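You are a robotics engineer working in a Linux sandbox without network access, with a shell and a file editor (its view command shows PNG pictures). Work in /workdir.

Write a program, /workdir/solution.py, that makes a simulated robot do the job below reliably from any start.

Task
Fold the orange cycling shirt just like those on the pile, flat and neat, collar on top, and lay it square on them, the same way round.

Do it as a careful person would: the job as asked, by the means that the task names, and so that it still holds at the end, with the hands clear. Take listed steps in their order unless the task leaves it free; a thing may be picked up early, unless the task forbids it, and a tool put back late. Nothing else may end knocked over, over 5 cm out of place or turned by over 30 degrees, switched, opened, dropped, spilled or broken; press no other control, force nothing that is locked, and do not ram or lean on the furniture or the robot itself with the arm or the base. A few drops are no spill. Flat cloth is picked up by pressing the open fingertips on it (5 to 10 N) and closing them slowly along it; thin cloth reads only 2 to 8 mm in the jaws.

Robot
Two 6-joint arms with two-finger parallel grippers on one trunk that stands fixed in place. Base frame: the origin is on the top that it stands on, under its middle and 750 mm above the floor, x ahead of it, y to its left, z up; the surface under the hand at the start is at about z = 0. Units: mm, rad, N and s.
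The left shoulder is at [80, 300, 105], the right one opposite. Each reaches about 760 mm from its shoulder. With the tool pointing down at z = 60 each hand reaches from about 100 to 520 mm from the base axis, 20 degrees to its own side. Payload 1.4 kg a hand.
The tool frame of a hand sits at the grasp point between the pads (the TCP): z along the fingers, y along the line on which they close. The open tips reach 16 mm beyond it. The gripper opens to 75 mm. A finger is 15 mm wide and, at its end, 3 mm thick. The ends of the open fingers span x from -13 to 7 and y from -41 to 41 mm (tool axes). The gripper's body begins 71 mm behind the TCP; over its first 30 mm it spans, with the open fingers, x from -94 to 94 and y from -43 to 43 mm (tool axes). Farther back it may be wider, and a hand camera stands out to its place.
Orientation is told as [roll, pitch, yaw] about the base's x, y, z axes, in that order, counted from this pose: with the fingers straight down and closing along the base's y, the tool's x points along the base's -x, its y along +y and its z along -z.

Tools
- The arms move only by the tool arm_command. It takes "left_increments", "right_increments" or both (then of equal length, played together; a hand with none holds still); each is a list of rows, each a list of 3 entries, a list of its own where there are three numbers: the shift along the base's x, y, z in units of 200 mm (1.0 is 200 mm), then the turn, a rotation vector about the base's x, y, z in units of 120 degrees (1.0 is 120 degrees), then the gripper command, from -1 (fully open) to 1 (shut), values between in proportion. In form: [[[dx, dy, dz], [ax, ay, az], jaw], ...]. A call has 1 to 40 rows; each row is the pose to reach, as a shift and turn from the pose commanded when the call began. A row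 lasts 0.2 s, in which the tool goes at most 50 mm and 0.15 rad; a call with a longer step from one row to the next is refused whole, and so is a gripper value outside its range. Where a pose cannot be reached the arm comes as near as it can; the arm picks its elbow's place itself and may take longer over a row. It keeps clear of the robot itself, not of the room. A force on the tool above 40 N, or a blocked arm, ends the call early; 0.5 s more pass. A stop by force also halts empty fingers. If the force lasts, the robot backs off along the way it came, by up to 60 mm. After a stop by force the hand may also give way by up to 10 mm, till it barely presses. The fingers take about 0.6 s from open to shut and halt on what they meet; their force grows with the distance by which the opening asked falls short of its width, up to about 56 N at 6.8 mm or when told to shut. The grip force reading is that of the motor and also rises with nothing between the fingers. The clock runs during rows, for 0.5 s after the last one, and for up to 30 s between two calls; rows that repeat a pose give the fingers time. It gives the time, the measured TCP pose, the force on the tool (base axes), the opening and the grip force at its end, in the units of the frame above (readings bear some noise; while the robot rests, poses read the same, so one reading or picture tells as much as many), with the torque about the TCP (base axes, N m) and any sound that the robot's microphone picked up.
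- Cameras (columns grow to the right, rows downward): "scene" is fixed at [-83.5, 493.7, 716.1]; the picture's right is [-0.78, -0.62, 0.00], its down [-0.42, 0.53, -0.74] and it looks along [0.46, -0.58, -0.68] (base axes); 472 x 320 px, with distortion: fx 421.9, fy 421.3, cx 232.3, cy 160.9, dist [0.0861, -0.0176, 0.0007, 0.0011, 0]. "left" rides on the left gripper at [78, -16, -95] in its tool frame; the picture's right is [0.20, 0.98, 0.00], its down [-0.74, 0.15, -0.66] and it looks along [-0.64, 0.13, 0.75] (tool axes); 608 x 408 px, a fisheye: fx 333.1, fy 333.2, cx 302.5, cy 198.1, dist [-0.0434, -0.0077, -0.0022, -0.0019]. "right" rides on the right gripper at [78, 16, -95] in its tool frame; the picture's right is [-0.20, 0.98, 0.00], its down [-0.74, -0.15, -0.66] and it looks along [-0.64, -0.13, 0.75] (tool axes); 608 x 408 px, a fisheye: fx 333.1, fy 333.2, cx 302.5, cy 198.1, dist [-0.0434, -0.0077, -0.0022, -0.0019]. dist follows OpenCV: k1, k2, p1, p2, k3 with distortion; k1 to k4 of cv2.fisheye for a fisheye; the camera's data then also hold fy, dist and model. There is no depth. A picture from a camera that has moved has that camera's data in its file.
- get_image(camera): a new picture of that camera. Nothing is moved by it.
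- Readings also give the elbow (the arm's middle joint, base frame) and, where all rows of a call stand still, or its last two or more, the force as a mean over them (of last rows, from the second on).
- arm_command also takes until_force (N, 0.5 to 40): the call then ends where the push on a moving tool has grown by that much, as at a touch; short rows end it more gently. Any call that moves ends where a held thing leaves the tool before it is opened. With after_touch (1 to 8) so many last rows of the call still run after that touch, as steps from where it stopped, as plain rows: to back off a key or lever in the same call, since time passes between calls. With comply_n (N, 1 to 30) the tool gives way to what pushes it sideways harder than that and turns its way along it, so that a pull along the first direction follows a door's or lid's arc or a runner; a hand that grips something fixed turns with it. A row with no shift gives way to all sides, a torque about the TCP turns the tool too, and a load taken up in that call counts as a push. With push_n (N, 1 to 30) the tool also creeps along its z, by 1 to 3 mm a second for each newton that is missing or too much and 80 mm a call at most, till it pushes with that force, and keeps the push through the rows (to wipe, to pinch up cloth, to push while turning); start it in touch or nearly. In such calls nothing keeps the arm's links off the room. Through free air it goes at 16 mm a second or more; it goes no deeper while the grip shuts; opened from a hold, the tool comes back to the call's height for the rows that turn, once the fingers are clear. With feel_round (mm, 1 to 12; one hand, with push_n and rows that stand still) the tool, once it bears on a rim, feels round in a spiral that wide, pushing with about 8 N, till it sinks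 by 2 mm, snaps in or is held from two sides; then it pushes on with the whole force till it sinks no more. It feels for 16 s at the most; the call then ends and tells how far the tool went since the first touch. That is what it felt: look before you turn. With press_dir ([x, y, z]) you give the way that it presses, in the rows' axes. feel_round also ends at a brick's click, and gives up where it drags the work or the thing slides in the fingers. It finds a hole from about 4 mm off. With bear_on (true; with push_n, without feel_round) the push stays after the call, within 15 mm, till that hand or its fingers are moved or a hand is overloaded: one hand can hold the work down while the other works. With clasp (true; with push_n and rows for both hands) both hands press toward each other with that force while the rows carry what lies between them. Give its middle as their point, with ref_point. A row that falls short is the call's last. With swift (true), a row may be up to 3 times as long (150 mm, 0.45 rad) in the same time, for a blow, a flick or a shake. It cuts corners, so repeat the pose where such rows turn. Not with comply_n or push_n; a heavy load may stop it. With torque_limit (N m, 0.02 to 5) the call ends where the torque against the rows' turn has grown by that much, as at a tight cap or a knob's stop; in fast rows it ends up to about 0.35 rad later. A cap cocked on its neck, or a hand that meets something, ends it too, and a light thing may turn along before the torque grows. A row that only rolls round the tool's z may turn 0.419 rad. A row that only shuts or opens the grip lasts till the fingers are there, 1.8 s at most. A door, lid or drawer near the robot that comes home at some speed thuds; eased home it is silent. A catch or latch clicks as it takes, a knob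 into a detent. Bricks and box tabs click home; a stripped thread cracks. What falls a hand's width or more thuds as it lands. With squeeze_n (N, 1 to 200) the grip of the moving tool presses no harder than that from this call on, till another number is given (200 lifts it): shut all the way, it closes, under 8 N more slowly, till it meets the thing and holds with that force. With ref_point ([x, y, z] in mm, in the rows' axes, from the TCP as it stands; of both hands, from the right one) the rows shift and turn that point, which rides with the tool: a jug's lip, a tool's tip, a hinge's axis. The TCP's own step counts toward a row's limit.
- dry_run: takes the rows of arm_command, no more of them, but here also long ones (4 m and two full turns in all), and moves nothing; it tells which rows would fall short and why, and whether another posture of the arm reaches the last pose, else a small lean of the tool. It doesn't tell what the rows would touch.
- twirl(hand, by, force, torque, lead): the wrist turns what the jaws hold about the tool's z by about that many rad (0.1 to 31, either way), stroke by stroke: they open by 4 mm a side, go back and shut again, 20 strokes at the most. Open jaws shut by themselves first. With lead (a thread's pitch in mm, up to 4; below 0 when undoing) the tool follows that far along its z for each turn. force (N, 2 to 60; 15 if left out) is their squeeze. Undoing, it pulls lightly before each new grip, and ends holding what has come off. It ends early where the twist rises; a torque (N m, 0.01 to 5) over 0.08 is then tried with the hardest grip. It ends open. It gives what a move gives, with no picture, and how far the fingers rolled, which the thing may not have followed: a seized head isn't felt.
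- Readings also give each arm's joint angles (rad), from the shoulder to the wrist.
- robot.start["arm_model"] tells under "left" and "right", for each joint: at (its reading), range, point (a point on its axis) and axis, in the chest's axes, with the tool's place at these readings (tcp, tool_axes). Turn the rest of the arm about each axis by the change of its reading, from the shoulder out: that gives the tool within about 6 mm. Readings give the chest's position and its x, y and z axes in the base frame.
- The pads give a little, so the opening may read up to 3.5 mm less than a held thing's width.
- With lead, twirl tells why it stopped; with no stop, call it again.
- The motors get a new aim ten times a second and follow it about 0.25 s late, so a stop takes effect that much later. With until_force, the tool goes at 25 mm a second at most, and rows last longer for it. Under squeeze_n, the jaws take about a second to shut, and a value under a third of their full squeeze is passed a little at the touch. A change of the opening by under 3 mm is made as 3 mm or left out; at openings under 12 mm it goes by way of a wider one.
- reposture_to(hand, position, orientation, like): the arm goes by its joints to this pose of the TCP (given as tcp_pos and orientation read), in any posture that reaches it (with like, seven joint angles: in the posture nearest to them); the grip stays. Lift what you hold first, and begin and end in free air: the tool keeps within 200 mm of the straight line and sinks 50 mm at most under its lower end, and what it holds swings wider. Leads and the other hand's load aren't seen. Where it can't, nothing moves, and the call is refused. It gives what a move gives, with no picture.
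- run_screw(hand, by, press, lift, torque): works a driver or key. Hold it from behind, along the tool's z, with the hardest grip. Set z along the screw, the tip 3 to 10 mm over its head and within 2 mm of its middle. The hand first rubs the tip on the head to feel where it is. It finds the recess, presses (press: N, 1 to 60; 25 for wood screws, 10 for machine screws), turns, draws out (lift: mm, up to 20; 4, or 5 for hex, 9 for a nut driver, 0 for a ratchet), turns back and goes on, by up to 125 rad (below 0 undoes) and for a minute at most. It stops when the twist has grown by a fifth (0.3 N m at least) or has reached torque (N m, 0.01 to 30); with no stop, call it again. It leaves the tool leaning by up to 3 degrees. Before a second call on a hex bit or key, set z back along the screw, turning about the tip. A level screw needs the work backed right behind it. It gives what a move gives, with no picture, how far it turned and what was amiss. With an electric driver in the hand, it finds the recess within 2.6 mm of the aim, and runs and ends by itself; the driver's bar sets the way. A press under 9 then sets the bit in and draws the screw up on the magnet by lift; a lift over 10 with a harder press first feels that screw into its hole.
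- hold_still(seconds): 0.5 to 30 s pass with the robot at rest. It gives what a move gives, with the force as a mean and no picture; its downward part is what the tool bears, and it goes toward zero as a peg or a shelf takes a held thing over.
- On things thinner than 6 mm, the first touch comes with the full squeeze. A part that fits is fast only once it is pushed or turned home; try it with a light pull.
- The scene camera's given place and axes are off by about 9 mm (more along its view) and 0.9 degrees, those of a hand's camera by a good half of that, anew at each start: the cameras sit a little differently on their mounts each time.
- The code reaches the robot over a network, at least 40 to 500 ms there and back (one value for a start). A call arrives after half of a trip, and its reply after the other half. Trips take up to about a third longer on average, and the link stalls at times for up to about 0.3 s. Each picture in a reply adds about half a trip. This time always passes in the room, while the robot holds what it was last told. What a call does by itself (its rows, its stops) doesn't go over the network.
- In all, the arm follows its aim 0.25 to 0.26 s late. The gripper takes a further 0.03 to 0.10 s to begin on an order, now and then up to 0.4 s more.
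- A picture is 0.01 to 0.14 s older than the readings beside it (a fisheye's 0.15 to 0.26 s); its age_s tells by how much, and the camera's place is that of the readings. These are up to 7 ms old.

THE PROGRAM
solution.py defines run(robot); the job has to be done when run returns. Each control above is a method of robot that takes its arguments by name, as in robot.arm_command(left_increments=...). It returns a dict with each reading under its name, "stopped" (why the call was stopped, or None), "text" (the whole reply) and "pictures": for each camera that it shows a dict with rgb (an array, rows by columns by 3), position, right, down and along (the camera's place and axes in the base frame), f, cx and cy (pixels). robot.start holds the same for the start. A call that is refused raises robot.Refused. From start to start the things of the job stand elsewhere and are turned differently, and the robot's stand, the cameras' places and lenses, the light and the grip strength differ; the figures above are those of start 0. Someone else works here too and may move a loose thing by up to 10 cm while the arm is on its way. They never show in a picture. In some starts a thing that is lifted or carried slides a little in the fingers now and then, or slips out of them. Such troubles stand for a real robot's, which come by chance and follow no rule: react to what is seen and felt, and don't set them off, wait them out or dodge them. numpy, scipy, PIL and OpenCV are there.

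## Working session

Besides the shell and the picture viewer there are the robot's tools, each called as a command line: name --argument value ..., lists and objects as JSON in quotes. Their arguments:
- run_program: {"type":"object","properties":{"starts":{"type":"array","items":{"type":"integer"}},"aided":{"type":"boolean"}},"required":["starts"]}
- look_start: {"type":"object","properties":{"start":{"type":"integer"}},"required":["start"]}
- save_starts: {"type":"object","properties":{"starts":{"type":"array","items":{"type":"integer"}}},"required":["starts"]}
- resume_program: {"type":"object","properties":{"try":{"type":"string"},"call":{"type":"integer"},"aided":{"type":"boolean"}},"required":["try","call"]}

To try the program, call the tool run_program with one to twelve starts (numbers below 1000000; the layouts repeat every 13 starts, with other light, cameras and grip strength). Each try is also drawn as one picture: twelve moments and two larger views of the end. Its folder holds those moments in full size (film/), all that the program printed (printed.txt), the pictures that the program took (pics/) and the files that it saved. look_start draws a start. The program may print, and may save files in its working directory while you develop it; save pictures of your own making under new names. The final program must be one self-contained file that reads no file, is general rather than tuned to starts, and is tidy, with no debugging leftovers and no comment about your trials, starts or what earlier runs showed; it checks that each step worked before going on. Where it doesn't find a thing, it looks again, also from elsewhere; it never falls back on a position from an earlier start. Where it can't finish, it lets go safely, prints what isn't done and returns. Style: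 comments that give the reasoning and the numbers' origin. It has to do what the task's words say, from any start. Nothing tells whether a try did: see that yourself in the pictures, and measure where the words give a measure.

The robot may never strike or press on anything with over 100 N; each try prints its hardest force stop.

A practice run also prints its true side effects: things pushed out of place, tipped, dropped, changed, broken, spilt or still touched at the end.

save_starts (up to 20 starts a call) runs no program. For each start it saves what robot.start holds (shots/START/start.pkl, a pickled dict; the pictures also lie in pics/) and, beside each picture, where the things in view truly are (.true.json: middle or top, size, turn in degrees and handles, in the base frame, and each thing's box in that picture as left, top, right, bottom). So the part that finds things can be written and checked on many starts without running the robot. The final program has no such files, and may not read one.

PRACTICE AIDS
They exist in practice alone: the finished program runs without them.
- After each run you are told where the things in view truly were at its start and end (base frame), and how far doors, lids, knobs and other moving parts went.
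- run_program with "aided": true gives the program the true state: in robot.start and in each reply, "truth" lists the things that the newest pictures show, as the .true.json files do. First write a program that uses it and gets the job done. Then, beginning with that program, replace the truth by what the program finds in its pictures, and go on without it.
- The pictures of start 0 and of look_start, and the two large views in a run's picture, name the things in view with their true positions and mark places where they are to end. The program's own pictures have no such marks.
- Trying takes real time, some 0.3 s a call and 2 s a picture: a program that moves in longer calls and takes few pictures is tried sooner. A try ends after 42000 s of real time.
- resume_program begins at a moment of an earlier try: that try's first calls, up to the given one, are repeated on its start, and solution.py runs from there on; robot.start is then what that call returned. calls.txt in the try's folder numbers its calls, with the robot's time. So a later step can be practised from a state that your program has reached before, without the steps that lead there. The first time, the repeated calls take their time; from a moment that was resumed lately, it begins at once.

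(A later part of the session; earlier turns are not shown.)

```bash
cd /workdir; cat src/d_job.py
```

```text
# ---------------------------------------------------------------- handling cloth

PINCH_FORCE = 10    # the upper end of the force with which flat cloth is to be picked up
SLIDE_FORCE = 8     # the pads then hold the cloth far better than the table does
ONE_PLY = 1.55      # one ply, doubled by the pinch, reads 1.3 in the jaws; the shirt's two read 2.4 or more
TOO_THICK = 14      # the folded shirt reads 8 at most, so more than this is something else
HALF_SPAN = 62      # two hands that lean 20 degrees apart can pinch twice this from each other


def arc(start, end, headings, height, z_end, shares, bulge=(0, 0)):
    """Goals that turn a flap over, at these shares of the way and at its end. Cloth does not stretch,
    so the height must keep the tips inside the half circle about the crease."""
    return [aim_at(start + (end - start) * f + np.sin(np.pi * f) * np.asarray(bulge),
                   10 + (z_end - 10) * f + (height - (10 + z_end) / 2) * np.sin(np.pi * f)**0.8,
                   headings[0] + (headings[1] - headings[0]) * f) for f in (*shares, 1.0)]


def flat(shifts):
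    """Shifts along the table, in three dimensions."""
    return np.pad(np.atleast_2d(shifts), ((0, 0), (0, 1)))


def amend(ways, i, shifts):
    for arm, q in shifted(step_of(ways, i), flat(shifts)).items():
        ways[arm][i] = q


def pressing(step, newtons):
    return {arm: arm.pressed(q, newtons) for arm, q in step.items()}


def aimed(arms):
    return {arm: arm.aimed_posture() for arm in arms}


def holding(arms, least=0.5, most=np.inf):
    return all(arm.opening < 5 and least < arm.read("finger_gap") < most for arm in arms)


def hover(grips, opening):
    """Brings the open fingertips 55 mm over their grips. Of two hands, the higher one goes first."""
    over = shifted(grips, [0, 0, 55], True)
    high = shifted(over, [0, 0, 55])
    for arm in sorted(grips, key=lambda arm: -arm.tip()[0][2]):
        arm.travel(high[arm], opening=opening)
    if move(through(over), 40, opening):
        raise Trouble("a hand could not get down to the table")
    note("hover", *grips)


def set_down(grips):
    """Lowers the fingertips till they touch. Returns by how much each is higher than planned."""
    depths = np.array([[0, 0, arm.tip(q)[0][2] - arm.lowest(q) - 4] for arm, q in grips.items()])
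    # The table may be 10 mm higher than the readings have it, so the last 21 mm go at a third of the speed.
    high, low = (shifted(grips, depths + [0, 0, z], True) for z in (21, 0))
    move({arm: np.linspace(high[arm], low[arm], 5) for arm in grips}, 16, touching=True)
    return [[0, 0, arm.tip()[0][2] - arm.tip(q)[0][2]] for arm, q in grips.items()]


def pinch(grips, opening):
    """Presses the hovering fingertips on the cloth, closes them slowly and lifts a little. Tells
    whether each hand has more than one ply, and only cloth."""
    touch = shifted(grips, set_down(grips), True)
    # A slight tremor in the force keeps the joints from sticking.
    rows = through(*(pressing(touch, PINCH_FORCE + 0.6 * (-1)**i) for i in range(15)))
    move(rows, 16, [opening, *np.linspace(opening, 0, 13), 0], touching=True)
    note("shut", *grips)
    if not holding(grips, most=TOO_THICK):
        return False
    move(through(shifted(grips, [0, 0, 24], True)), 14, 0)
    note("pinched", *grips)
    return holding(grips, ONE_PLY)


def rise(arms):
    """Up to 120 mm at least, from where a quick move clears the pile; two hands also draw apart."""
    now = aimed(arms)
    tips = np.array([arm.tip(q)[0] for arm, q in now.items()])
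    up = np.outer(np.maximum(45, 120 - tips[:, 2]), [0, 0, 1])
    move(through(shifted(now, up / 2), shifted(now, up + (tips - tips.mean(0)) * [0.25, 0.25, 0])), 35)


def let_go(arms, forward=(0, 0), opening=30, iron=0):
    """Opens while moving on by `forward`, half the opening or more, so that no finger rakes the flap
    back, strokes it flat for another `iron` mm and rises."""
    now, forward = aimed(arms), at(forward, 0)
    clear = forward + iron * unit(forward)
    steps = [shifted(now, by) for by in (forward / 2, forward, clear, clear + [0, 0, 14])]
    move(through(*steps), 15, [opening / 2] + [opening] * 3)
    rise(arms)


def let_down(arms):
    """Lowers what the hands hold, to just over the pile's height, and lets go."""
    now = aimed(arms)
    move(through(shifted(now, [[0, 0, min(0, 75 - arm.tip(q)[0][2])] for arm, q in now.items()])), 25)
    let_go(arms)


def put_back(ways, reached):
    """Goes back the way the hands came, which lays the cloth as it was, and lets go."""
    if any(holding([arm]) for arm in ways):
        steps = [step_of(ways, i) for i in range(reached, 0, -1)]
        move(through(*steps, shifted(step_of(ways, 0), [0, 0, 12])), 25, 0)
    let_down(ways)


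def carry(ways, length, first, last=None, swift=False):
    """Moves held cloth along a part of the ways and says so, or else puts it back: if a hand has lost
    it or the way is barred."""
    lead = next(iter(ways))
    for _ in range(3):
        stopped = move({arm: way[first:last] for arm, way in ways.items()}, length, 0, swift=swift)
        if not stopped and holding(ways):
            return True
        first += int(np.argmin([np.linalg.norm(lead.tip(q)[0] - lead.tip()[0]) for q in ways[lead][first:last]]))
        note("stopped", stopped, first)
        if not holding(ways):
            break
    put_back(ways, first)
    return False


def displacement(arm, expected, z):
    """How far the cloth's edges round a hovering hand lie from the expected ones, as its own camera
    sees them, or None if they are not there at all."""
    seen = arm.picture().edges_near(arm.tip()[0][:2], 120, z)[::3]
    if len(seen) < 12:
        note("inplace", arm.hand, len(seen))
        return None
    tree = cKDTree(expected)
    # The small second term keeps the shift along a straight edge, which cannot be seen, at zero.
    # Counting from 100 makes the solver's relative nudges 1 mm, about the edge points' spacing.
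    fit = least_squares(lambda d: np.r_[tree.query(seen - d + 100)[0], 0.3 * (d - 100)], [100.0, 100.0],
                        loss="cauchy", f_scale=4, diff_step=0.01)
    note("inplace", arm.hand, len(seen), fit.x - 100, float(np.median(fit.fun[:-2])))
    return fit.x - 100 if np.median(fit.fun[:-2]) < 5 and np.linalg.norm(fit.x - 100) < 28 else None


def trailed(arms, collar, outline):
    """Where the strip's collar end has trailed to, as each hand's own camera sees it: a frame for
    each hand, or None. `outline` is that end's edge, in the frame `collar` where it is expected."""
    seen = [collar.local(arm.picture().edges_near(collar.world([-10, 0]), 170, 4))[::3] for arm in arms]
    seen, tree = [points[points[:, 0] < 95] for points in seen], cKDTree(outline)

    def frames(x):
        return [Frame(x[:2] + own, x[2]) for own in x[3:].reshape(2, 2)]

    def misfit(x):
        # The strip swings about its hem, 400 mm away, and the cameras disagree by a few mm only.
        return np.r_[np.concatenate([tree.query(f.local(points))[0] for f, points in zip(frames(x), seen)]),
                     0.1 * x[0], 0.2 * (x[1] + 400 * x[2]), 0.8 * x[3:]]

    fits = [least_squares(lambda x: misfit(x - 100), 100 + np.r_[u, v, -v / 400, 0, 0, 0, 0], loss="cauchy", f_scale=4,
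                          diff_step=[0.01, 0.01, 5e-5] + [0.01] * 4, x_scale=[1, 1, 0.01, 1, 1, 1, 1], max_nfev=30)
            for u in (-15, 15) for v in (-25, 0, 25)]
    fit = min(fits, key=lambda fit: fit.cost)
    note("trailed", [len(points) for points in seen], np.sum(fit.fun[:-6] < 4), fit.x - 100)
    if np.sum(fit.fun[:-6] < 4) <= 25 or np.abs(fit.x[:2] - 100).max() >= 55:
        return None
    return [collar.moved(f.origin, f.angle) for f in frames(fit.x - 100)]


def jaw_turn(arm, places, angles):
    """By how much the jaws must be turned off these bearings to pinch at these places. They have to be
    level, so a far hand can only lean about the line on which they close, and only with its wrist
    outward. It reaches 460 mm upright and, with that line across its reach, 85 mm more."""
    needed = np.arcsin(np.clip((arm.reach(places) - 460) / 85, 0, 1))
    off = arm.side * wrap(angles - bearing((places - arm.base).T))
    return arm.side * np.where(needed > 0, np.clip(needed - off, 0, np.pi / 2), 0)


# ---------------------------------------------------------------- making room

def placed(shape, origins, angles):
    """The shape's points for each of these origins and angles; a shape for each will do too."""
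    c, s = np.cos(angles)[:, None], np.sin(angles)[:, None]
    u, v = np.moveaxis(np.asarray(shape, float), -1, 0)
    return origins[:, None] + np.stack([c * u - s * v, s * u + c * v], -1)


def only(frame):
    return frame.origin[None], np.array([frame.angle])


def walked(frame, kinds, share):
    """Where the strip is after a share of these slides: the u at which it is pressed, the u about
    which it turns, how far it is drawn along and by how much it turns."""
    _, pivot, far, by = kinds.T
    by = share * by
    ahead = share * far * np.sinc(by / 2 / np.pi) * toward(frame.angle + by / 2)
    shifts = np.outer(frame.axes[0], pivot) + ahead - pivot * toward(frame.angle + by)
    return frame.origin + shifts.T, frame.angle + by


def pushed(pile, frame, kinds, share, gap):
    """Where the pile is after a share of these pushes (bearing in its frame, length, curvature), and
    the fingertips `gap` behind it. They slip along its side, so it only goes ahead, like a cart."""
    way, far, bend = kinds.T
    by = share * far * bend
    origins = frame.origin + (share * far * np.sinc(by / 2 / np.pi) * toward(frame.angle + way + by / 2)).T
    # Friction resists a curve with the force times 6000 mm^2 (between the values for a slab that bears
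    # evenly and at its corners) times the curvature; the fingertips stand that far off the middle.
    depth = np.where(np.abs(np.cos(way)) > 0.5, pile.length, pile.width) / 2 + 10 + gap
    tips = placed(np.c_[-depth, -6000 * bend][:, None], origins, frame.angle + way + by)[:, 0]
    return origins, frame.angle + by, tips


def best_move(frame, kinds, outcomes, cost):
    """The first of the one or two moves of these kinds that lead where `cost` is least, their own
    effort included, or None if it is best to stay."""
    plans = [(cost(*only(frame))[0], None)]
    ends, turns, efforts = outcomes(frame)
    for kind, end, angle, effort, left in zip(kinds, ends, turns, efforts, cost(ends, turns)):
        if np.isfinite(effort):
            then_ends, then_turns, then = outcomes(Frame(end, angle))
            plans.append((effort + min(left, 12 + (then + cost(then_ends, then_turns)).min()), kind))
    note("steps", float(plans[0][0]), float(min(p[0] for p in plans)))
    return min(plans, key=lambda p: p[0])[1]


# ---------------------------------------------------------------- the job

# The sleeves' creases, outward from the pile's edge. The turn of the cloth uses up a few mm at the
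# shoulder. The hem is folded some 10 mm narrower, so that it stays hidden under the shoulders.
CREASE_AT_SHOULDER, CREASE_AT_HEM = 10, -13
HEM_DEPTH = 17      # the grips lie so far in from the hem: half the opening of 30 and a margin
HEM_SHORT = 25      # the pinched cloth unrolls when let go, so the hands stop so far short of the collar
HEM_IRON = 24       # and stroke on for that length
FOLD_OPENING = 44   # wide enough for one fingertip to stand beyond the fold, so that all layers are taken
FOLD_TAKEN = 33     # the shirt's length that is in and beyond the jaws when they hold the fold
FOOT_ROOM = 42      # the hanging hem splays out by up to 35 mm, and must pass the pile's edge
FOOT_SHIFT = -4     # the hanging shirt's foot lies so many mm to the left of its grips' middle


class Job:
    def __init__(self, robot):
        self.robot = robot
        left, right = self.arms = [Arm(robot, hand) for hand in HANDS]
        left.other, right.other = right, left
        self.last = None        # the arm that last worked alone
        self.shirt = self.frame = self.outline = None   # the orange shirt's cut, its frame and its edge as last seen
        self.packet = self.pile = self.table = None
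        self.home = None        # where the pile stood, once it has been pushed
        self.doubted = False

    # ------------------------------------------------------------ choosing arms

    def alone(self, arm):
        arm.other.park()
        self.last = arm
        return arm

    def one_hand(self, choices, level=1, flipping=0):
        """The way of the arm that goes through one of these lists of goals with least strain."""
        plans = [plan({arm: goals}, level, flipping) for arm in self.arms for goals in choices
                 if max(arm.reach(goal.tip[:2]) for goal in goals) < 700]
        ways, cost = min(plans, key=lambda p: p[1] - 3 * (self.last in p[0]), default=(None, np.inf))
        if cost > 60:
            raise Trouble("neither hand reaches the place")
        note("plan", ways, cost)
        self.alone(*ways)
        return ways

    def two_hands(self, goals):
        """Both arms' ways through two lists of goals side by side, the left one first."""
        ways, cost = plan(dict(zip(self.arms, goals)))
        note("plan", ways, cost)
        if cost > 75:
            raise Trouble("the two hands do not reach the place together")
        return ways

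    def strain(self, u, origins, angles, far, near=220):
        """By how many mm two hands side by side, at this u in each of these frames, are outside the zone
        where they hardly need to lean: not too far, nor too near their own bases, the other arm's base or
        the mast, and with the right arm not swung outward."""
        grips = np.moveaxis(placed([(u, 70), (u, -70)], origins, angles), 1, 0)
        x, y = (grips[1] - self.arms[1].base).T
        excess = [-y - 0.1 * x]
        for arm, grip in zip(self.arms, grips):
            excess += [arm.reach(grip) - far, near - arm.reach(grip), near - 30 - arm.other.reach(grip),
                       near - 50 - np.hypot(*grip.T)]
        return np.linalg.norm(np.maximum(excess, 0), axis=0)

    def nearest_reach(self, points):
        return np.min([arm.reach(points) for arm in self.arms], axis=0)

    # ------------------------------------------------------------ looking

    def look(self, region, side=0):
        arm = min(self.arms, key=lambda arm: arm.reach(region.mean(0)) - 120 * (arm is self.last))
        return self.alone(arm).look(region, side)

    def other_side(self):
        """The side to which the last hand's wrist is not rolled, for a view from elsewhere."""
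        return -np.sign(self.last.posture()[5])

    def find_shirt(self, hint):
        """A view of the flat shirt and its rough frame, from over the hint or else from elsewhere."""
        for middle in [hint] + [(350, y) for y in (0, -280, 280)]:
            view = self.look(ring(middle, 250))
            points = view.flat_outline()
< truncated lines 305-612 >
...in range(4):
            if self.fold_in_half():
                return self.check_packet()
            self.watch_shirt((1, -1))
        raise Trouble("the hem could not be pinched")

    # ------------------------------------------------------------ moving the pile

    def lay_strain(self, origins, angles):
        """`strain` over a pile that stands so, from where the hands let go to where they come down."""
        half = self.pile.length / 2
        return self.strain(half - 25, origins, angles, 505) + self.strain(-half - FOOT_ROOM, origins, angles, 500, 195)

    def pile_in_reach(self):
        """Leaning makes up for this much strain, which is better than to disturb the pile."""
        note("laystrain", self.lay_strain(*only(self.pile.frame)))
        return self.lay_strain(*only(self.pile.frame))[0] < 110

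    def best_push(self, cost, shirt):
        """The push that best brings the pile toward a place that `cost` finds good, on the table and
        clear of the shirt if one is given, or None if the pile is best left alone."""
        pile = self.pile
        kinds = np.array(list(itertools.product(np.arange(4) * np.pi / 2, np.r_[30:120:15, 120:400:30],
                                                np.arange(-3, 4) / 1000)))

        def outcomes(frame):
            fine = np.ones(len(kinds), bool)
            for share, gap in ((0, 30), (0.5, 0), (1, 0)):
                ends, turns, tips = pushed(pile, frame, kinds, share, gap)
                corners = placed(box(pile.length, pile.width), ends, turns)
                fine &= (self.nearest_reach(tips) > 210) & (self.nearest_reach(tips) < 540)
                fine &= self.table.margin(corners).min(1) > (0 if share else -10)
                if shirt:
                    fine &= (shirt.distance(corners).min(1) > 25) & (shirt.distance(ends) > pile.width / 2 + 25)
                    fine &= shirt.distance(tips) > 60
            return ends, turns, np.where(fine, 8 + 0.04 * kinds[:, 1] + 1500 * np.abs(kinds[:, 2]), np.inf)

        return best_move(pile.frame, kinds, outcomes, cost)

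    def push_pile(self, kind):
        """Pushes the pile by its lowest shirt's edge. The fingertips must stay under the bulge of that
        edge and yet off the table, whose height reads up to 8 mm differently from place to place. So
        the push goes in legs of 150 mm at most, and each begins by feeling for the table."""
        pile, legs = self.pile, int(np.ceil(kind[1] / 150))
        goals, frames = [], []
        for leg, (part, gap) in itertools.product(range(legs), ((0, 30), (0, 12), (0.5, 0), (1, 0))):
            (end,), (angle,), (tip,) = pushed(pile, pile.frame, kind[None], (leg + part) / legs, gap)
            ahead = toward(angle + kind[0])
            goals.append(aim_at(tip, 0, bearing(ahead) - np.pi / 2, 0.4 * ahead))
            frames.append(Frame(end, angle))
        note("goal", kind * [2 / np.pi, 1, 1000], end, float(np.degrees(wrap(angle))))
        # The fingers' edge on the camera's side is the steep one; the other would shove the upper shirts.
        ways = self.one_hand([goals], len(goals), 40)
        (arm, way), = ways.items()
        hover(shifted(step_of(ways, 0), [0, 0, 25]), 74)
        for i, (q, frame) in enumerate(zip(way, frames)):
            step = {arm: q}
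            if i % 4 == 0:
                move(through(pressing(shifted(step, set_down(step), True), 6)), 16, touching=True)
                lift = height = np.clip(arm.lowest(), -10, 12) + Packet.THICKNESS / 4
                # Joint friction leaves a rising hand some 9 mm under its aim.
                move(through(shifted(step, [0, 0, height + 12], True)), 16)
                continue
            pile.frame = frame
            raised = shifted(step, [0, 0, lift + arm.tip(q)[0][2] - arm.lowest(q)], True)
            if move(through(raised), 18, touching=True) or np.linalg.norm((arm.tip()[0] - arm.tip(q)[0])[:2]) > 25:
                break
            note("pushing", float(height), float(arm.lowest()), float(lift))
            lift += np.clip(0.7 * (height - arm.lowest()), -4, 4)
        back = shifted({arm: arm.posture()}, at(-25 * toward(pile.frame.angle + kind[0]), 8))
        move(through(back, shifted(back, [0, 0, 110])), 30)

    def draw_pile_near(self):
        """Brings the pile within both hands' reach, if it is not."""
        for _ in range(5):
            self.watch_pile()
            kind = None if self.pile_in_reach() else self.best_push(self.lay_strain, self.packet)
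            if kind is None:
                return
            self.home = self.home or self.pile.frame
            self.push_pile(kind)
        raise Trouble("the pile could not be brought within reach")

    def put_pile_back(self):
        """Pushes the pile home to within half of the 50 mm allowed, a degree counting as 1.5 mm. With
        the shirt on top, it is followed by that."""
        def away(origins, angles):
            return np.linalg.norm(origins - self.home.origin, axis=1) + 90 * np.abs(wrap(angles - self.home.angle))

        if not self.home:
            return
        stacked, under = self.packet.height > 0, self.packet.frame.seen(self.pile.frame)
        over = self.pile.frame.seen(self.packet.frame)
        for _ in range(5):
            kind = None if away(*only(self.pile.frame))[0] < 26 else self.best_push(away, not stacked and self.packet)
            if kind is None:
                break
            self.push_pile(kind)
            if stacked:
                self.packet.frame = self.pile.frame.moved(*over)
                self.watch_packet()
                self.pile.frame = self.packet.frame.moved(*under)
            else:
                self.watch_pile()
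        shift, turned = self.home.seen(self.pile.frame)
        note("home", shift, turned)
        if np.linalg.norm(shift) > 50 or abs(turned) > np.radians(30):
            raise Trouble(f"the pile is {np.linalg.norm(shift):.0f} mm and {np.degrees(turned):.0f} degrees off its place")

    # ------------------------------------------------------------ stacking

    def turning_place(self):
        """A free place where the folded shirt, fold first to the robot, is in both hands' reach."""
        packet = self.packet
        # A far pile will be drawn to the middle, on its own side; the shirt makes room for that.
        pile = self.pile.frame if self.pile_in_reach() else Frame([330, 90 * np.sign(self.pile.frame.origin[1])], 0)
        x, y, angles = (g.ravel() for g in np.meshgrid(np.arange(250, 480, 10), np.arange(-300, 301, 10),
                                                       np.radians(np.arange(-30, 41, 5))))
        origins, radius = np.c_[x, y], np.hypot(packet.length, packet.width) / 2
        room = np.minimum(self.table.margin(origins) + 10, self.pile.distance(origins, pile) - 20)
        cost = (self.strain(-packet.length / 2, origins, angles, 450, 250) + 5 * np.maximum(radius - room, 0)
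                + 0.1 * np.linalg.norm(origins - packet.frame.origin, axis=1) + 30 * np.abs(wrap(angles - pile.angle)))
        note("goal", origins[np.argmin(cost)], float(np.degrees(angles[np.argmin(cost)])), float(cost.min()))
        return Frame(origins[np.argmin(cost)], angles[np.argmin(cost)] + np.pi)

    def turn_round(self):
        """Turns the folded shirt fold first to the robot. Hanging from there and laid down away from
        the robot, it comes to lie the other side up, as the pile's shirts do."""
        self.watch_pile()
        goal = self.turning_place()
        for _ in range(3):
            start = self.packet.frame
            least = start.seen(goal)[1]
            # It gets to its place first, so as to have room for the rest of the turn.
            self.slide([[start.between(goal, min(1, 1.5 * s), swing * s) for s in np.linspace(0, 1, 7)]
                        for swing in (least, least - 2 * np.pi * np.sign(least)) if abs(swing) < 3.9],
                       6, (np.pi / 2, np.pi / 4, -np.pi / 4, 0))
            self.packet.frame = goal
            self.check_packet()
            shift, turned = goal.seen(self.packet.frame)
            if np.linalg.norm(shift) < 50 and abs(turned) < 0.5:
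                return
        raise Trouble("the folded shirt does not slide with the hand")

    def lay_goals(self):
        """The hands' goals from the fold's corners to their place on the pile: the grip, three upward,
        three across, one down in front of the pile and six round its near edge."""
        packet, pile = self.packet, self.pile
        local = packet.frame.local(self.outline)
        across = local[local[:, 0] > local[:, 0].max() - 60, 1]
        middle, half = (across.max() + across.min()) / 2, max(np.ptp(across) / 2 - 26, HALF_SPAN)
        # With the jaws' middle 8 mm in from the fold, the outer fingertip stands on the table.
        corners = packet.frame.world([(end_at(local, v, 1) - 8, v) for v in (middle + half, middle - half)])
        fold = Frame(corners.mean(0), bearing(corners[0] - corners[1]) - np.pi / 2)
        facing = np.sign(np.cos(fold.angle - pile.frame.angle))
        swing = wrap(pile.frame.angle - fold.angle + (facing < 0) * np.pi)
        hang, edge = packet.length - FOLD_TAKEN, np.array([-pile.length / 2 - 4, pile.height])
        top, front, lifted = pile.height + hang + 28, edge[0] - FOOT_ROOM, fold.moved([-0.3 * hang, 0])
        # The fold rises toward the collar, so that the rest is peeled off the table and not dragged.
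        steps = [(fold.between(lifted, s**1.5, 0), 20 + (top - 20) * s) for s in (0.15, 0.55, 1)]
        steps += [(lifted.between(pile.frame.moved([front, FOOT_SHIFT]), s, swing * s), top) for s in (0.33, 0.67, 1)]
        # Let down on its foot, the shirt would crumple. So it hangs 85 mm down the pile's side and is
        # drawn up over the edge, which keeps it taut and smooths it.
        near, last = hang - 85, np.array([packet.length / 2 - FOLD_TAKEN, pile.height + 12]) - edge
        steps.append((Frame(pile.frame.world([front, FOOT_SHIFT]), fold.angle + swing), pile.height + near))
        for s in (0.25, 0.45, 0.65, 0.8, 0.92, 1):
            angle, radius = s * np.arctan2(*last), near + (np.linalg.norm(last) - near) * s**1.5
            u, z = edge + radius * np.array([np.sin(angle), np.cos(angle)])
            steps.append((Frame(pile.frame.world([u, FOOT_SHIFT * (1 - s / 2)]), fold.angle + swing), z))
        # The hands lean apart and draw the fold 4 mm taut. In the pinch they also lean so that the outer
        # fingertip is lower, by the 6 mm that the pressed packet is thick. Hanging, the sleeves' weight
        # would swing the sides open; leaning 16 degrees more than in the pinch turns them back in.
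        tilt, leans = 6 / FOLD_OPENING, np.interp(range(len(steps)), (0, 2, 6, 8, 11), (0.45, 0.75, 0.75, 0.65, 0.4))
        return [[aim_at(fold.world([0, side * half]), 2, fold.angle, [-tilt, -0.25 * side] @ fold.axes)]
                + [aim_at(f.world([0, side * (half + 2)]), z, f.angle, -lean * side * f.axes[1], 60)
                   for (f, z), lean in zip(steps, leans)] for side in (facing, -facing)]

    def pile_has_moved(self, views):
        """Whether a view shows the pile's edge well outside where it was. The shirt hides much of it,
        and from close by the edge of a pile that was left alone is good to 20 mm only."""
        pile, misses = self.pile, []
        for view in views:
            edges = [view.on_plane(rays, pile.height - Packet.THICKNESS / 2) for rays, _ in pile_edges(view) if len(rays) > 50]
            misses.append(min((np.percentile(pile.distance(edge), 90) for edge in edges), default=0))
        note("bare", np.array(misses))
        return max(misses) > 32

    def lay(self):
        """Lifts the folded shirt by the corners of its fold and lays it on the pile, or else leaves it
        where it was. Tells which."""
        packet = self.packet
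        ways = self.two_hands(self.lay_goals())
        if not (self.take(ways, FOLD_OPENING, self.outline, 9, (1, 1, 0.5))
                and carry(ways, 28, 1, 4) and carry(ways, 22, 4, 7)):
            return False
        if self.pile_has_moved([arm.picture() for arm in self.arms]):
            put_back(ways, 6)
            return False
        if not carry(ways, 18, 7):
            return False
        note("laid", *ways)
        let_go(ways, 16 * self.pile.frame.axes[0], 34, 16)
        self.packet = Packet(self.pile.frame, packet.length, packet.width, self.pile.height)
        return True

    def overhang(self):
        """By how much the shirt's edges miss the pile's at the most. The pile's outline, which rounds
        off, is 5 mm inside its full size."""
        pile, local = self.pile, self.pile.frame.local(self.outline)
        ends = [way * end_at(local, v, way) - pile.length / 2 - 5 for way in (-1, 1) for v in (-50, 50)]
        sides = [way * end_at(local[:, ::-1], u, way) - pile.width / 2 - 5 for way in (-1, 1) for u in (-70, 0, 80)]
        note("misfit", np.round(ends), np.round(sides), *self.pile.frame.seen(self.packet.frame))
        return np.abs(ends + sides).max()

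    def stack(self):
        for _ in range(4):
            self.draw_pile_near()
            self.check_packet()
            if self.lay():
                break
        else:
            raise Trouble("the folded shirt could not be lifted")
        self.watch_packet()
        if abs(self.pile.frame.seen(self.packet.frame)[1]) > np.pi / 4:
            raise Trouble("the shirt lies on the pile the wrong way round")
        overhang = self.overhang()
        if overhang > 25:       # what the task allows
            raise Trouble(f"the shirt's edge is {overhang:.0f} mm off the pile's")

    def free_hands(self):
        """Lets down whatever a hand still holds and lifts the hands from the table."""
        for arm in self.arms:
            if holding(self.arms):
                let_down(self.arms)
            elif holding([arm]) or arm.tip()[0][2] < 90:
                let_down([arm])

    def park(self):
        for arm in self.arms:
            arm.park()


def attempt(steps):
    """Runs these steps in turn; if one fails, says what is left undone and why."""
    for i, (_, step) in enumerate(steps):
        try:
            step()
        except Exception as trouble:    # whatever it is, the hands must still be got clear
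            note("trouble")
            print(f"Not done: {', '.join(name for name, _ in steps[i:])} ({trouble}).")
            return


def run(robot):
    job = Job(robot)
    attempt([("finding the shirt and the pile", job.survey), ("folding the sides", job.fold_sides),
             ("folding the hem up", job.fold_hem), ("turning the shirt round", job.turn_round),
             ("laying it square on the pile", job.stack)])
    for step in (("letting go", job.free_hands), ("putting the pile back", job.put_pile_back),
                 ("parking the arms", job.park)):
        attempt([step])
```

```bash
cd /workdir; sed -n 300,615p src/d_job.py
```

```text
    def find_shirt(self, hint):
        """A view of the flat shirt and its rough frame, from over the hint or else from elsewhere."""
        for middle in [hint] + [(350, y) for y in (0, -280, 280)]:
            view = self.look(ring(middle, 250))
            points = view.flat_outline()
            if len(points) > 200:
                frame, misfit = find_flat_shirt(points)
                note("found", len(points), float(misfit))
                if misfit < 25:
                    return view, frame
        raise Trouble("the orange shirt was not found")

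    def survey(self):
        """Measures the flat shirt, and by it the arms' errors, then the pile and the table."""
        views = [View(self.robot.start["pictures"][arm.hand], arm) for arm in self.arms]
        seen = np.vstack([view.flat_outline() for view in views])
        hint = np.clip(np.median(seen, axis=0), [330, -260], [430, 260]) if len(seen) else (350, 0)
        for _ in range(3):
            view, frame = self.find_shirt(hint)
            views.append(view)
            outline = frame.world(along_line(Shirt().outline, 60))
            # Three views for each arm, with the wrist rolled to either side and as it is in a pinch,
            # tell the joints' errors apart.
            for arm in (view.arm, view.arm.other):
                self.alone(arm)
                if arm is not view.arm:
                    views.append(arm.look(outline))
                side, middle = self.other_side(), frame.world([200, 0]) - arm.base
                out = np.clip((np.linalg.norm(middle) - 420) / 400, 0, 0.6)
                arm.travel(np.array([-arm.side * bearing(middle), 0.1 + out, 1.5 - out, 1.43, np.pi / 2, 0]))
                views += [arm.picture(), arm.look(outline, side)]
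            self.frame, self.shirt, misfit = calibrate(views, frame)
            note("calibrated", self, misfit)
            if misfit < 2:
                break
            # The views disagree, as they do if someone has moved the shirt in between.
            views = []
            for arm in self.arms:
                arm.offsets, arm.mount = np.zeros((2, 6))
        else:
            raise Trouble("the orange shirt does not lie flat and still")
        self.find_pile(views)
        self.table = Table(views, self.pile)
        note("table", self)

    def find_pile(self, views):
        """Looks where the views hint at a pile, then all over the table, and adds its views to them."""
        places, tried = [(300, y) for y in (0, 250, -250, 480, -480)] + [(500, y) for y in (200, -200)], []
        least = 2 * Packet.THICKNESS
        for _ in range(10):
            hints = [np.median(view.on_plane(rays, 30), axis=0) for view in views[::-1] if view.shut
                     for rays, _ in pile_edges(view) if len(rays) > 100]
            fresh = [np.array(p, float) for p in hints + places if p[0] > 120 and self.nearest_reach(p) < 560
                     and all(np.linalg.norm(p - old) > 60 for old in tried)]
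            if not fresh:
                break
            tried.append(fresh[0])
            views.append(self.look(ring(fresh[0], 190)))
            first = see_pile(views[-1], least)
            if not first:
                continue
            views.append(self.last.look(ring(first.frame.origin, 170), self.other_side()))
            second = see_pile(views[-1], least)
            self.pile = second and see_pile(views[-1], pile_height(views[-2:], (first, second), self.shirt))
            if self.pile:
                for arm in self.arms:
                    arm.pile = self.pile
                note("pile", self)
                return
        raise Trouble("the pile of folded shirts was not found")

    def watch_pile(self):
        """Brings the pile's frame up to date, if need be by a wider view and one from elsewhere."""
        side = 0
        for radius in (170, 280, 280):
            view = self.look(ring(self.pile.frame.origin, radius), side)
            seen = see_pile(view, self.pile.height)
            # Nobody turns it round, so one that seems to be is partly covered.
            if seen and abs(self.pile.frame.seen(seen.frame)[1]) < np.pi / 2:
                self.pile.frame = seen.frame
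                note("pile", self, view)
                return
            side = self.other_side()
        raise Trouble("the pile is no longer to be seen")

    def see_shirt(self, region, z):
        """Finds the whole outline of the orange cloth, if need be by a wider view from elsewhere."""
        side, middle = 0, region.mean(0)
        region = region - middle
        for wider in (1, 1.2, 1.6):
            view = self.look(middle + wider * region, side)
            edge = view.shirt_edge()
            if edge is not None:
                rays, own, _ = edge
                self.outline = view.on_plane(rays[own], z)
                if own.mean() > 0.8 or wider > 1.5:
                    return view
                middle = (self.outline.min(0) + self.outline.max(0)) / 2
            side = self.other_side()
        raise Trouble("the orange shirt is no longer to be seen")

    def watch_shirt(self, folded):
        """Brings the shirt's frame up to date by the edges that stay in place when these sides are
        folded: the collar, the middle of the hem and any other side."""
        half, length = self.shirt.half, self.shirt.length
        across = [0] + [side * (150 if side in folded else 260) for side in (1, -1)]
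        view = self.see_shirt(self.frame.world([(u, v) for u in (-30, 120, 280, length + 20) for v in across]), 4)
        marks = [along_line(np.vstack([half[3::-1], half[1:4] * [1, -1]]), 3),
                 along_line([(length, -60), (length, 60)], 6)]
        marks += [along_line(half[4:] * [1, side], 25) for side in (1, -1) if side not in folded]
        self.frame = follow(self.frame, np.vstack(marks), self.outline, view)
        note("watch", self, view)

    def watch_packet(self):
        """Measures the folded shirt anew. Its edge lies 9 mm over what it rests on."""
        view = self.see_shirt(ring(self.packet.frame.origin, 170), self.packet.height + 9)
        self.packet = refit_packet(self.outline, self.packet)
        note("packet", self, view)
        return view

    def check_packet(self):
        self.watch_packet()
        if max(abs(self.packet.length - self.pile.length), abs(self.packet.width - self.pile.width)) > 60:
            raise Trouble("the shirt has not the shape of a folded one")

    # ------------------------------------------------------------ pinching and sliding

    def take(self, ways, opening, expected, z, shares):
        """Pinches the cloth at the start of the ways, or else leaves it and says so. Each hand first
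        makes up for what its camera and its readings show it to be off, and by these shares of that
        in the next steps."""
        grips = step_of(ways, 0)
        hover(grips, opening)
        seen = [displacement(arm, expected, z) for arm in grips]
        # Someone may have moved the cloth. If a fresh look has just confirmed its place, that counts.
        self.doubted = all(shift is None for shift in seen) and not self.doubted
        if self.doubted:
            rise(ways)
            return False
        shifts = np.array([(0 if shift is None else shift) + limit((arm.tip(q)[0] - arm.tip()[0])[:2], 10)
                           for shift, (arm, q) in zip(seen, grips.items())])
        grips = shifted(grips, flat(shifts), True)
        for arm, q in grips.items():
            ways[arm][0] = q
        for i, share in enumerate(shares, 1):
            amend(ways, i, share * shifts)
        move(through(shifted(grips, [0, 0, 32], True)), 30)
        if pinch(grips, opening):
            return True
        move(through(shifted(grips, [0, 0, 12])), 14)
        let_go(ways, opening=opening)
        return False

    def slide(self, paths, z, jaw_angles):
        """Slides the cloth with two wide-open fingertips pressed on it, through the frames of one of
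        these paths and with the jaws at one of these angles to them."""
        ways = self.one_hand([[aim_at(f.origin, z, f.angle + angle) for f in path]
                              for path in paths for angle in jaw_angles], len(paths[0]))
        (arm, way), = ways.items()
        hover({arm: way[0]}, 74)
        higher = set_down({arm: way[0]})
        steps = [shifted({arm: q}, higher, True) for q in way]
        move(through(*(pressing(step, SLIDE_FORCE) for step in steps[:1] + steps)), 16, touching=True)
        note("laid", arm)
        # The soft wrist trails its aim; making up for that at the end brings the load to its goal.
        (tip, tool), (wanted, wanted_tool) = arm.tip(), arm.tip(steps[-1][arm])
        goal = Goal(wanted + at(limit((wanted - tip)[:2], 25), 0),
                    2 * bearing(wanted_tool[:, 1]) - bearing(tool[:, 1]), wanted_tool[:, 2])
        move(through(pressing(solve({arm: goal}, steps[-1], True)[0], SLIDE_FORCE)), 10, touching=True)
        here = {arm: arm.posture()}
        move(through(pressing(here, SLIDE_FORCE / 2), shifted(here, [0, 0, 25]), shifted(here, [0, 0, 110])), 30)

    # ------------------------------------------------------------ folding the sides

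    def fold_sleeve(self, side, along):
        """Pinches a sleeve, so far along from its cuff's middle, and swings it and the shirt's side
        over the back."""
        f, cuff = self.frame, self.shirt.cuff * [1, side]
        inward = -side * normal(unit(cuff[1] - cuff[0]))
        crease = np.array([(0, side * (self.pile.width / 2 + CREASE_AT_SHOULDER)),
                           (self.shirt.length, side * (self.pile.width / 2 + CREASE_AT_HEM))])
        held = cuff.mean(0) + 20 * inward + along * unit(cuff[1] - cuff[0])
        # The pinch gathers 22 mm of cloth, so the hand stops that short of its grip's mirror image.
        back = mirror(held + inward, *crease) - mirror(held, *crease)
        target = mirror(held, *crease) + 22 * back
        heading = f.angle + bearing(inward)
        # A low, quick arc that bows toward the hem throws the side over instead of lifting the body.
        goals = arc(f.world(held), f.world(target), (heading, heading + wrap(bearing(-back) - bearing(inward))),
                    0.58 * np.linalg.norm(target - held) / 2, 14, (0.15, 0.4, 0.65, 0.88), 15 * f.axes[0])
        ways = self.one_hand([[aim_at(f.world(held), 2, heading)] + goals])
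        if (self.take(ways, 30, f.world(along_line(self.shirt.outline, 1)), 4, (1, 0.5))
                and carry(ways, 125, 1, -1, True) and carry(ways, 20, len(goals))):
            note("laid", *ways)
            let_go(ways, -15 * back @ f.axes, 24, 20)

    def fold_sides(self):
        folded = []
        for side in (1, -1):
            for along in (0, 0, 14, -14):
                self.fold_sleeve(side, along)
                self.watch_shirt(folded + [side])
                # Even the unfolded body, without its sleeve, would reach 75 mm beyond the pile's edge.
                if (side * self.frame.local(self.outline)[:, 1]).max() < self.pile.width / 2 + 50:
                    break
                self.watch_shirt(folded)
            else:
                raise Trouble("a sleeve could not be folded in")
            folded.append(side)

    # ------------------------------------------------------------ folding the hem

    def hem_strain(self, origins, angles):
        """`strain` for folding a strip whose collar lies so, and how far the hands then best draw it
        away from the robot between pinching its hem and folding. Held cloth lets them lean more."""
        hem, pulls = self.shirt.length - HEM_DEPTH, np.arange(10, 111, 10)
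        later = [self.strain(hem + pull, origins, angles, 590) + 0.05 * pull
                 + self.strain(pull + HEM_SHORT - 20 - HEM_IRON, origins, angles, 540, 190) for pull in pulls]
        askew = sum(np.abs(jaw_turn(arm, placed([(hem, arm.side * 70)], origins, angles)[:, 0], angles))
                    for arm in self.arms)
        return (self.strain(hem, origins, angles, 510) + 25 * askew + np.min(later, axis=0),
                pulls[np.argmin(later, axis=0)])

    def walk_strip(self):
        """Takes a step toward a free place where both hands reach both ends of the strip, if that is
        worth it, and says so. Slid by its middle the strip would buckle, so it is swung and drawn by
        one end at a time, about the place where the table's friction lets it turn of itself."""
        length = self.shirt.length
        corners = box(length + 10, self.pile.width + 8) + [length / 2 - 8, 0]
        edge = along_line(np.vstack([corners, corners[:1]]), 45)
        kinds = np.array([(press, pivot, np.sign(press - pivot) * far, by) for press, pivot in ((120, 350), (310, 78))
                          for far in range(0, 161, 20) for by in np.radians(np.arange(-45, 46, 5))])

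        def outcomes(frame):
            fine = self.nearest_reach(frame.world(kinds[:, :1] * [1, 0])) < 490
            for share in (0.35, 0.7, 1):
                ends, turns = walked(frame, kinds, share)
                points = placed(edge, ends, turns)
                fine &= (self.table.margin(points).min(1) > 0) & (self.pile.distance(points).min(1) > 25)
                # The mast and the arms' bases are about 35 mm in radius.
                fine &= np.minimum(self.nearest_reach(points), np.linalg.norm(points, axis=-1)).min(1) > 55
            return ends, turns, np.where(fine, 28 + 0.04 * np.abs(kinds[:, 2]) + 20 * np.abs(kinds[:, 3]), np.inf)

        def cost(origins, angles):
            room = self.pile.distance(placed(edge, origins, angles)).min(1)
            return self.hem_strain(origins, angles)[0] + np.maximum(50 - room, 0)

        kind = best_move(self.frame, kinds, outcomes, cost)
        if kind is None:
            return False
        path = [Frame(*(x[0] for x in walked(self.frame, kind[None], share))) for share in np.linspace(0, 1, 5)]
        note("goal", kind * [1, 1, 1, 57.3], path[-1].origin, float(np.degrees(path[-1].angle)))
        self.slide([[frame.moved([kind[0], 0]) for frame in path]], 4, (0, 0.5, -0.5, np.pi / 2))
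        self.frame = path[-1]
        return True

    def hem_goals(self):
        """The hands' goals for the half fold, the collar's frame and how far it gets drawn along. A
        slide may leave the strip bent, so each end is measured for itself."""
        u, length = self.frame.local(self.outline)[:, 0], self.shirt.length
        collar = square_up(self.outline[u < 0.55 * length], self.frame)
        collar = collar.moved([end_at(collar.local(self.outline), 0, -1), 0])
        hem = square_up(self.outline[u > 0.55 * length], self.frame.moved([length - 20, 0]))
        local = hem.local(self.outline)
        half = max(width_of(local[u > 0.55 * length]) / 2 - 19, HALF_SPAN)
        pull = self.hem_strain(*only(collar))[1][0]
        slack = 5       # of the pull goes into straightening the strip
        grips = [hem.world([end_at(local, arm.side * half, 1) - HEM_DEPTH, arm.side * half]) for arm in self.arms]
        note("strip", collar.origin, float(np.degrees(collar.angle)), *collar.seen(hem), float(half), pull)
        goals = []
        for arm, grip in zip(self.arms, grips):
            askew = float(jaw_turn(arm, grip, hem.angle))
            # Closing along the strip, the inner finger has itself drawn it on by half the opening.
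            own = hem.local(grip)[0] - hem.local(grips)[:, 0].mean() + 15 * (1 - np.cos(askew))
            drawn, target = collar.world([(collar.local(grips)[:, 0].mean() + own + pull, arm.side * half),
                                          (pull - slack + HEM_SHORT, arm.side * half)])
            # Turning the flap over mirrors a pinch that is askew.
            headings = collar.angle + askew, collar.angle - askew
            goals.append([aim_at(grip, 2, hem.angle + askew), aim_at(drawn - (pull - 3) * collar.axes[0], 24, headings[0]),
                          aim_at(drawn, 22, headings[0]),
                          *arc(drawn, target, headings, length / 4, 18, (0.1, 0.3, 0.55, 0.8, 0.93))])
        return goals, collar, pull - slack

    def fold_in_half(self):
        """Pinches the hem by its corners, draws the strip straight and lays the hem on the shoulders.
        Tells whether it got so far."""
        goals, collar, drawn = self.hem_goals()
        ways, outline = self.two_hands(goals), collar.local(self.outline)
        if not (self.take(ways, 30, self.outline, 4, (1, 1, 1, 0.7, 0.4)) and carry(ways, 20, 1, 3)):
            return False
        self.frame = collar = collar.moved([drawn, 0])
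        if not carry(ways, 35, 3, 7):
            return False
        note("apex", *ways)
        # Just short of the shoulders, the hands look where those have got to.
        frames = trailed(self.arms, collar, outline[outline[:, 0] < 150])
        if frames:
            for i in (7, 8):
                tips = [arm.tip(ways[arm][i])[0][:2] for arm in self.arms]
                amend(ways, i, [f.world(collar.local(tip)) - tip for f, tip in zip(frames, tips)])
            collar = frames[0]
        if not carry(ways, 20, 7):
            return False
        note("laid", *ways)
        let_go(ways, -15 * collar.axes[0], 18, HEM_IRON)
        self.packet = Packet(collar.moved([self.shirt.length / 4, 0]), self.pile.length, self.pile.width)
        return True

    def fold_hem(self):
        for _ in range(4):
            if not self.walk_strip():
                break
            self.watch_shirt((1, -1))
        for _ in range(4):
            if self.fold_in_half():
                return self.check_packet()
            self.watch_shirt((1, -1))
```

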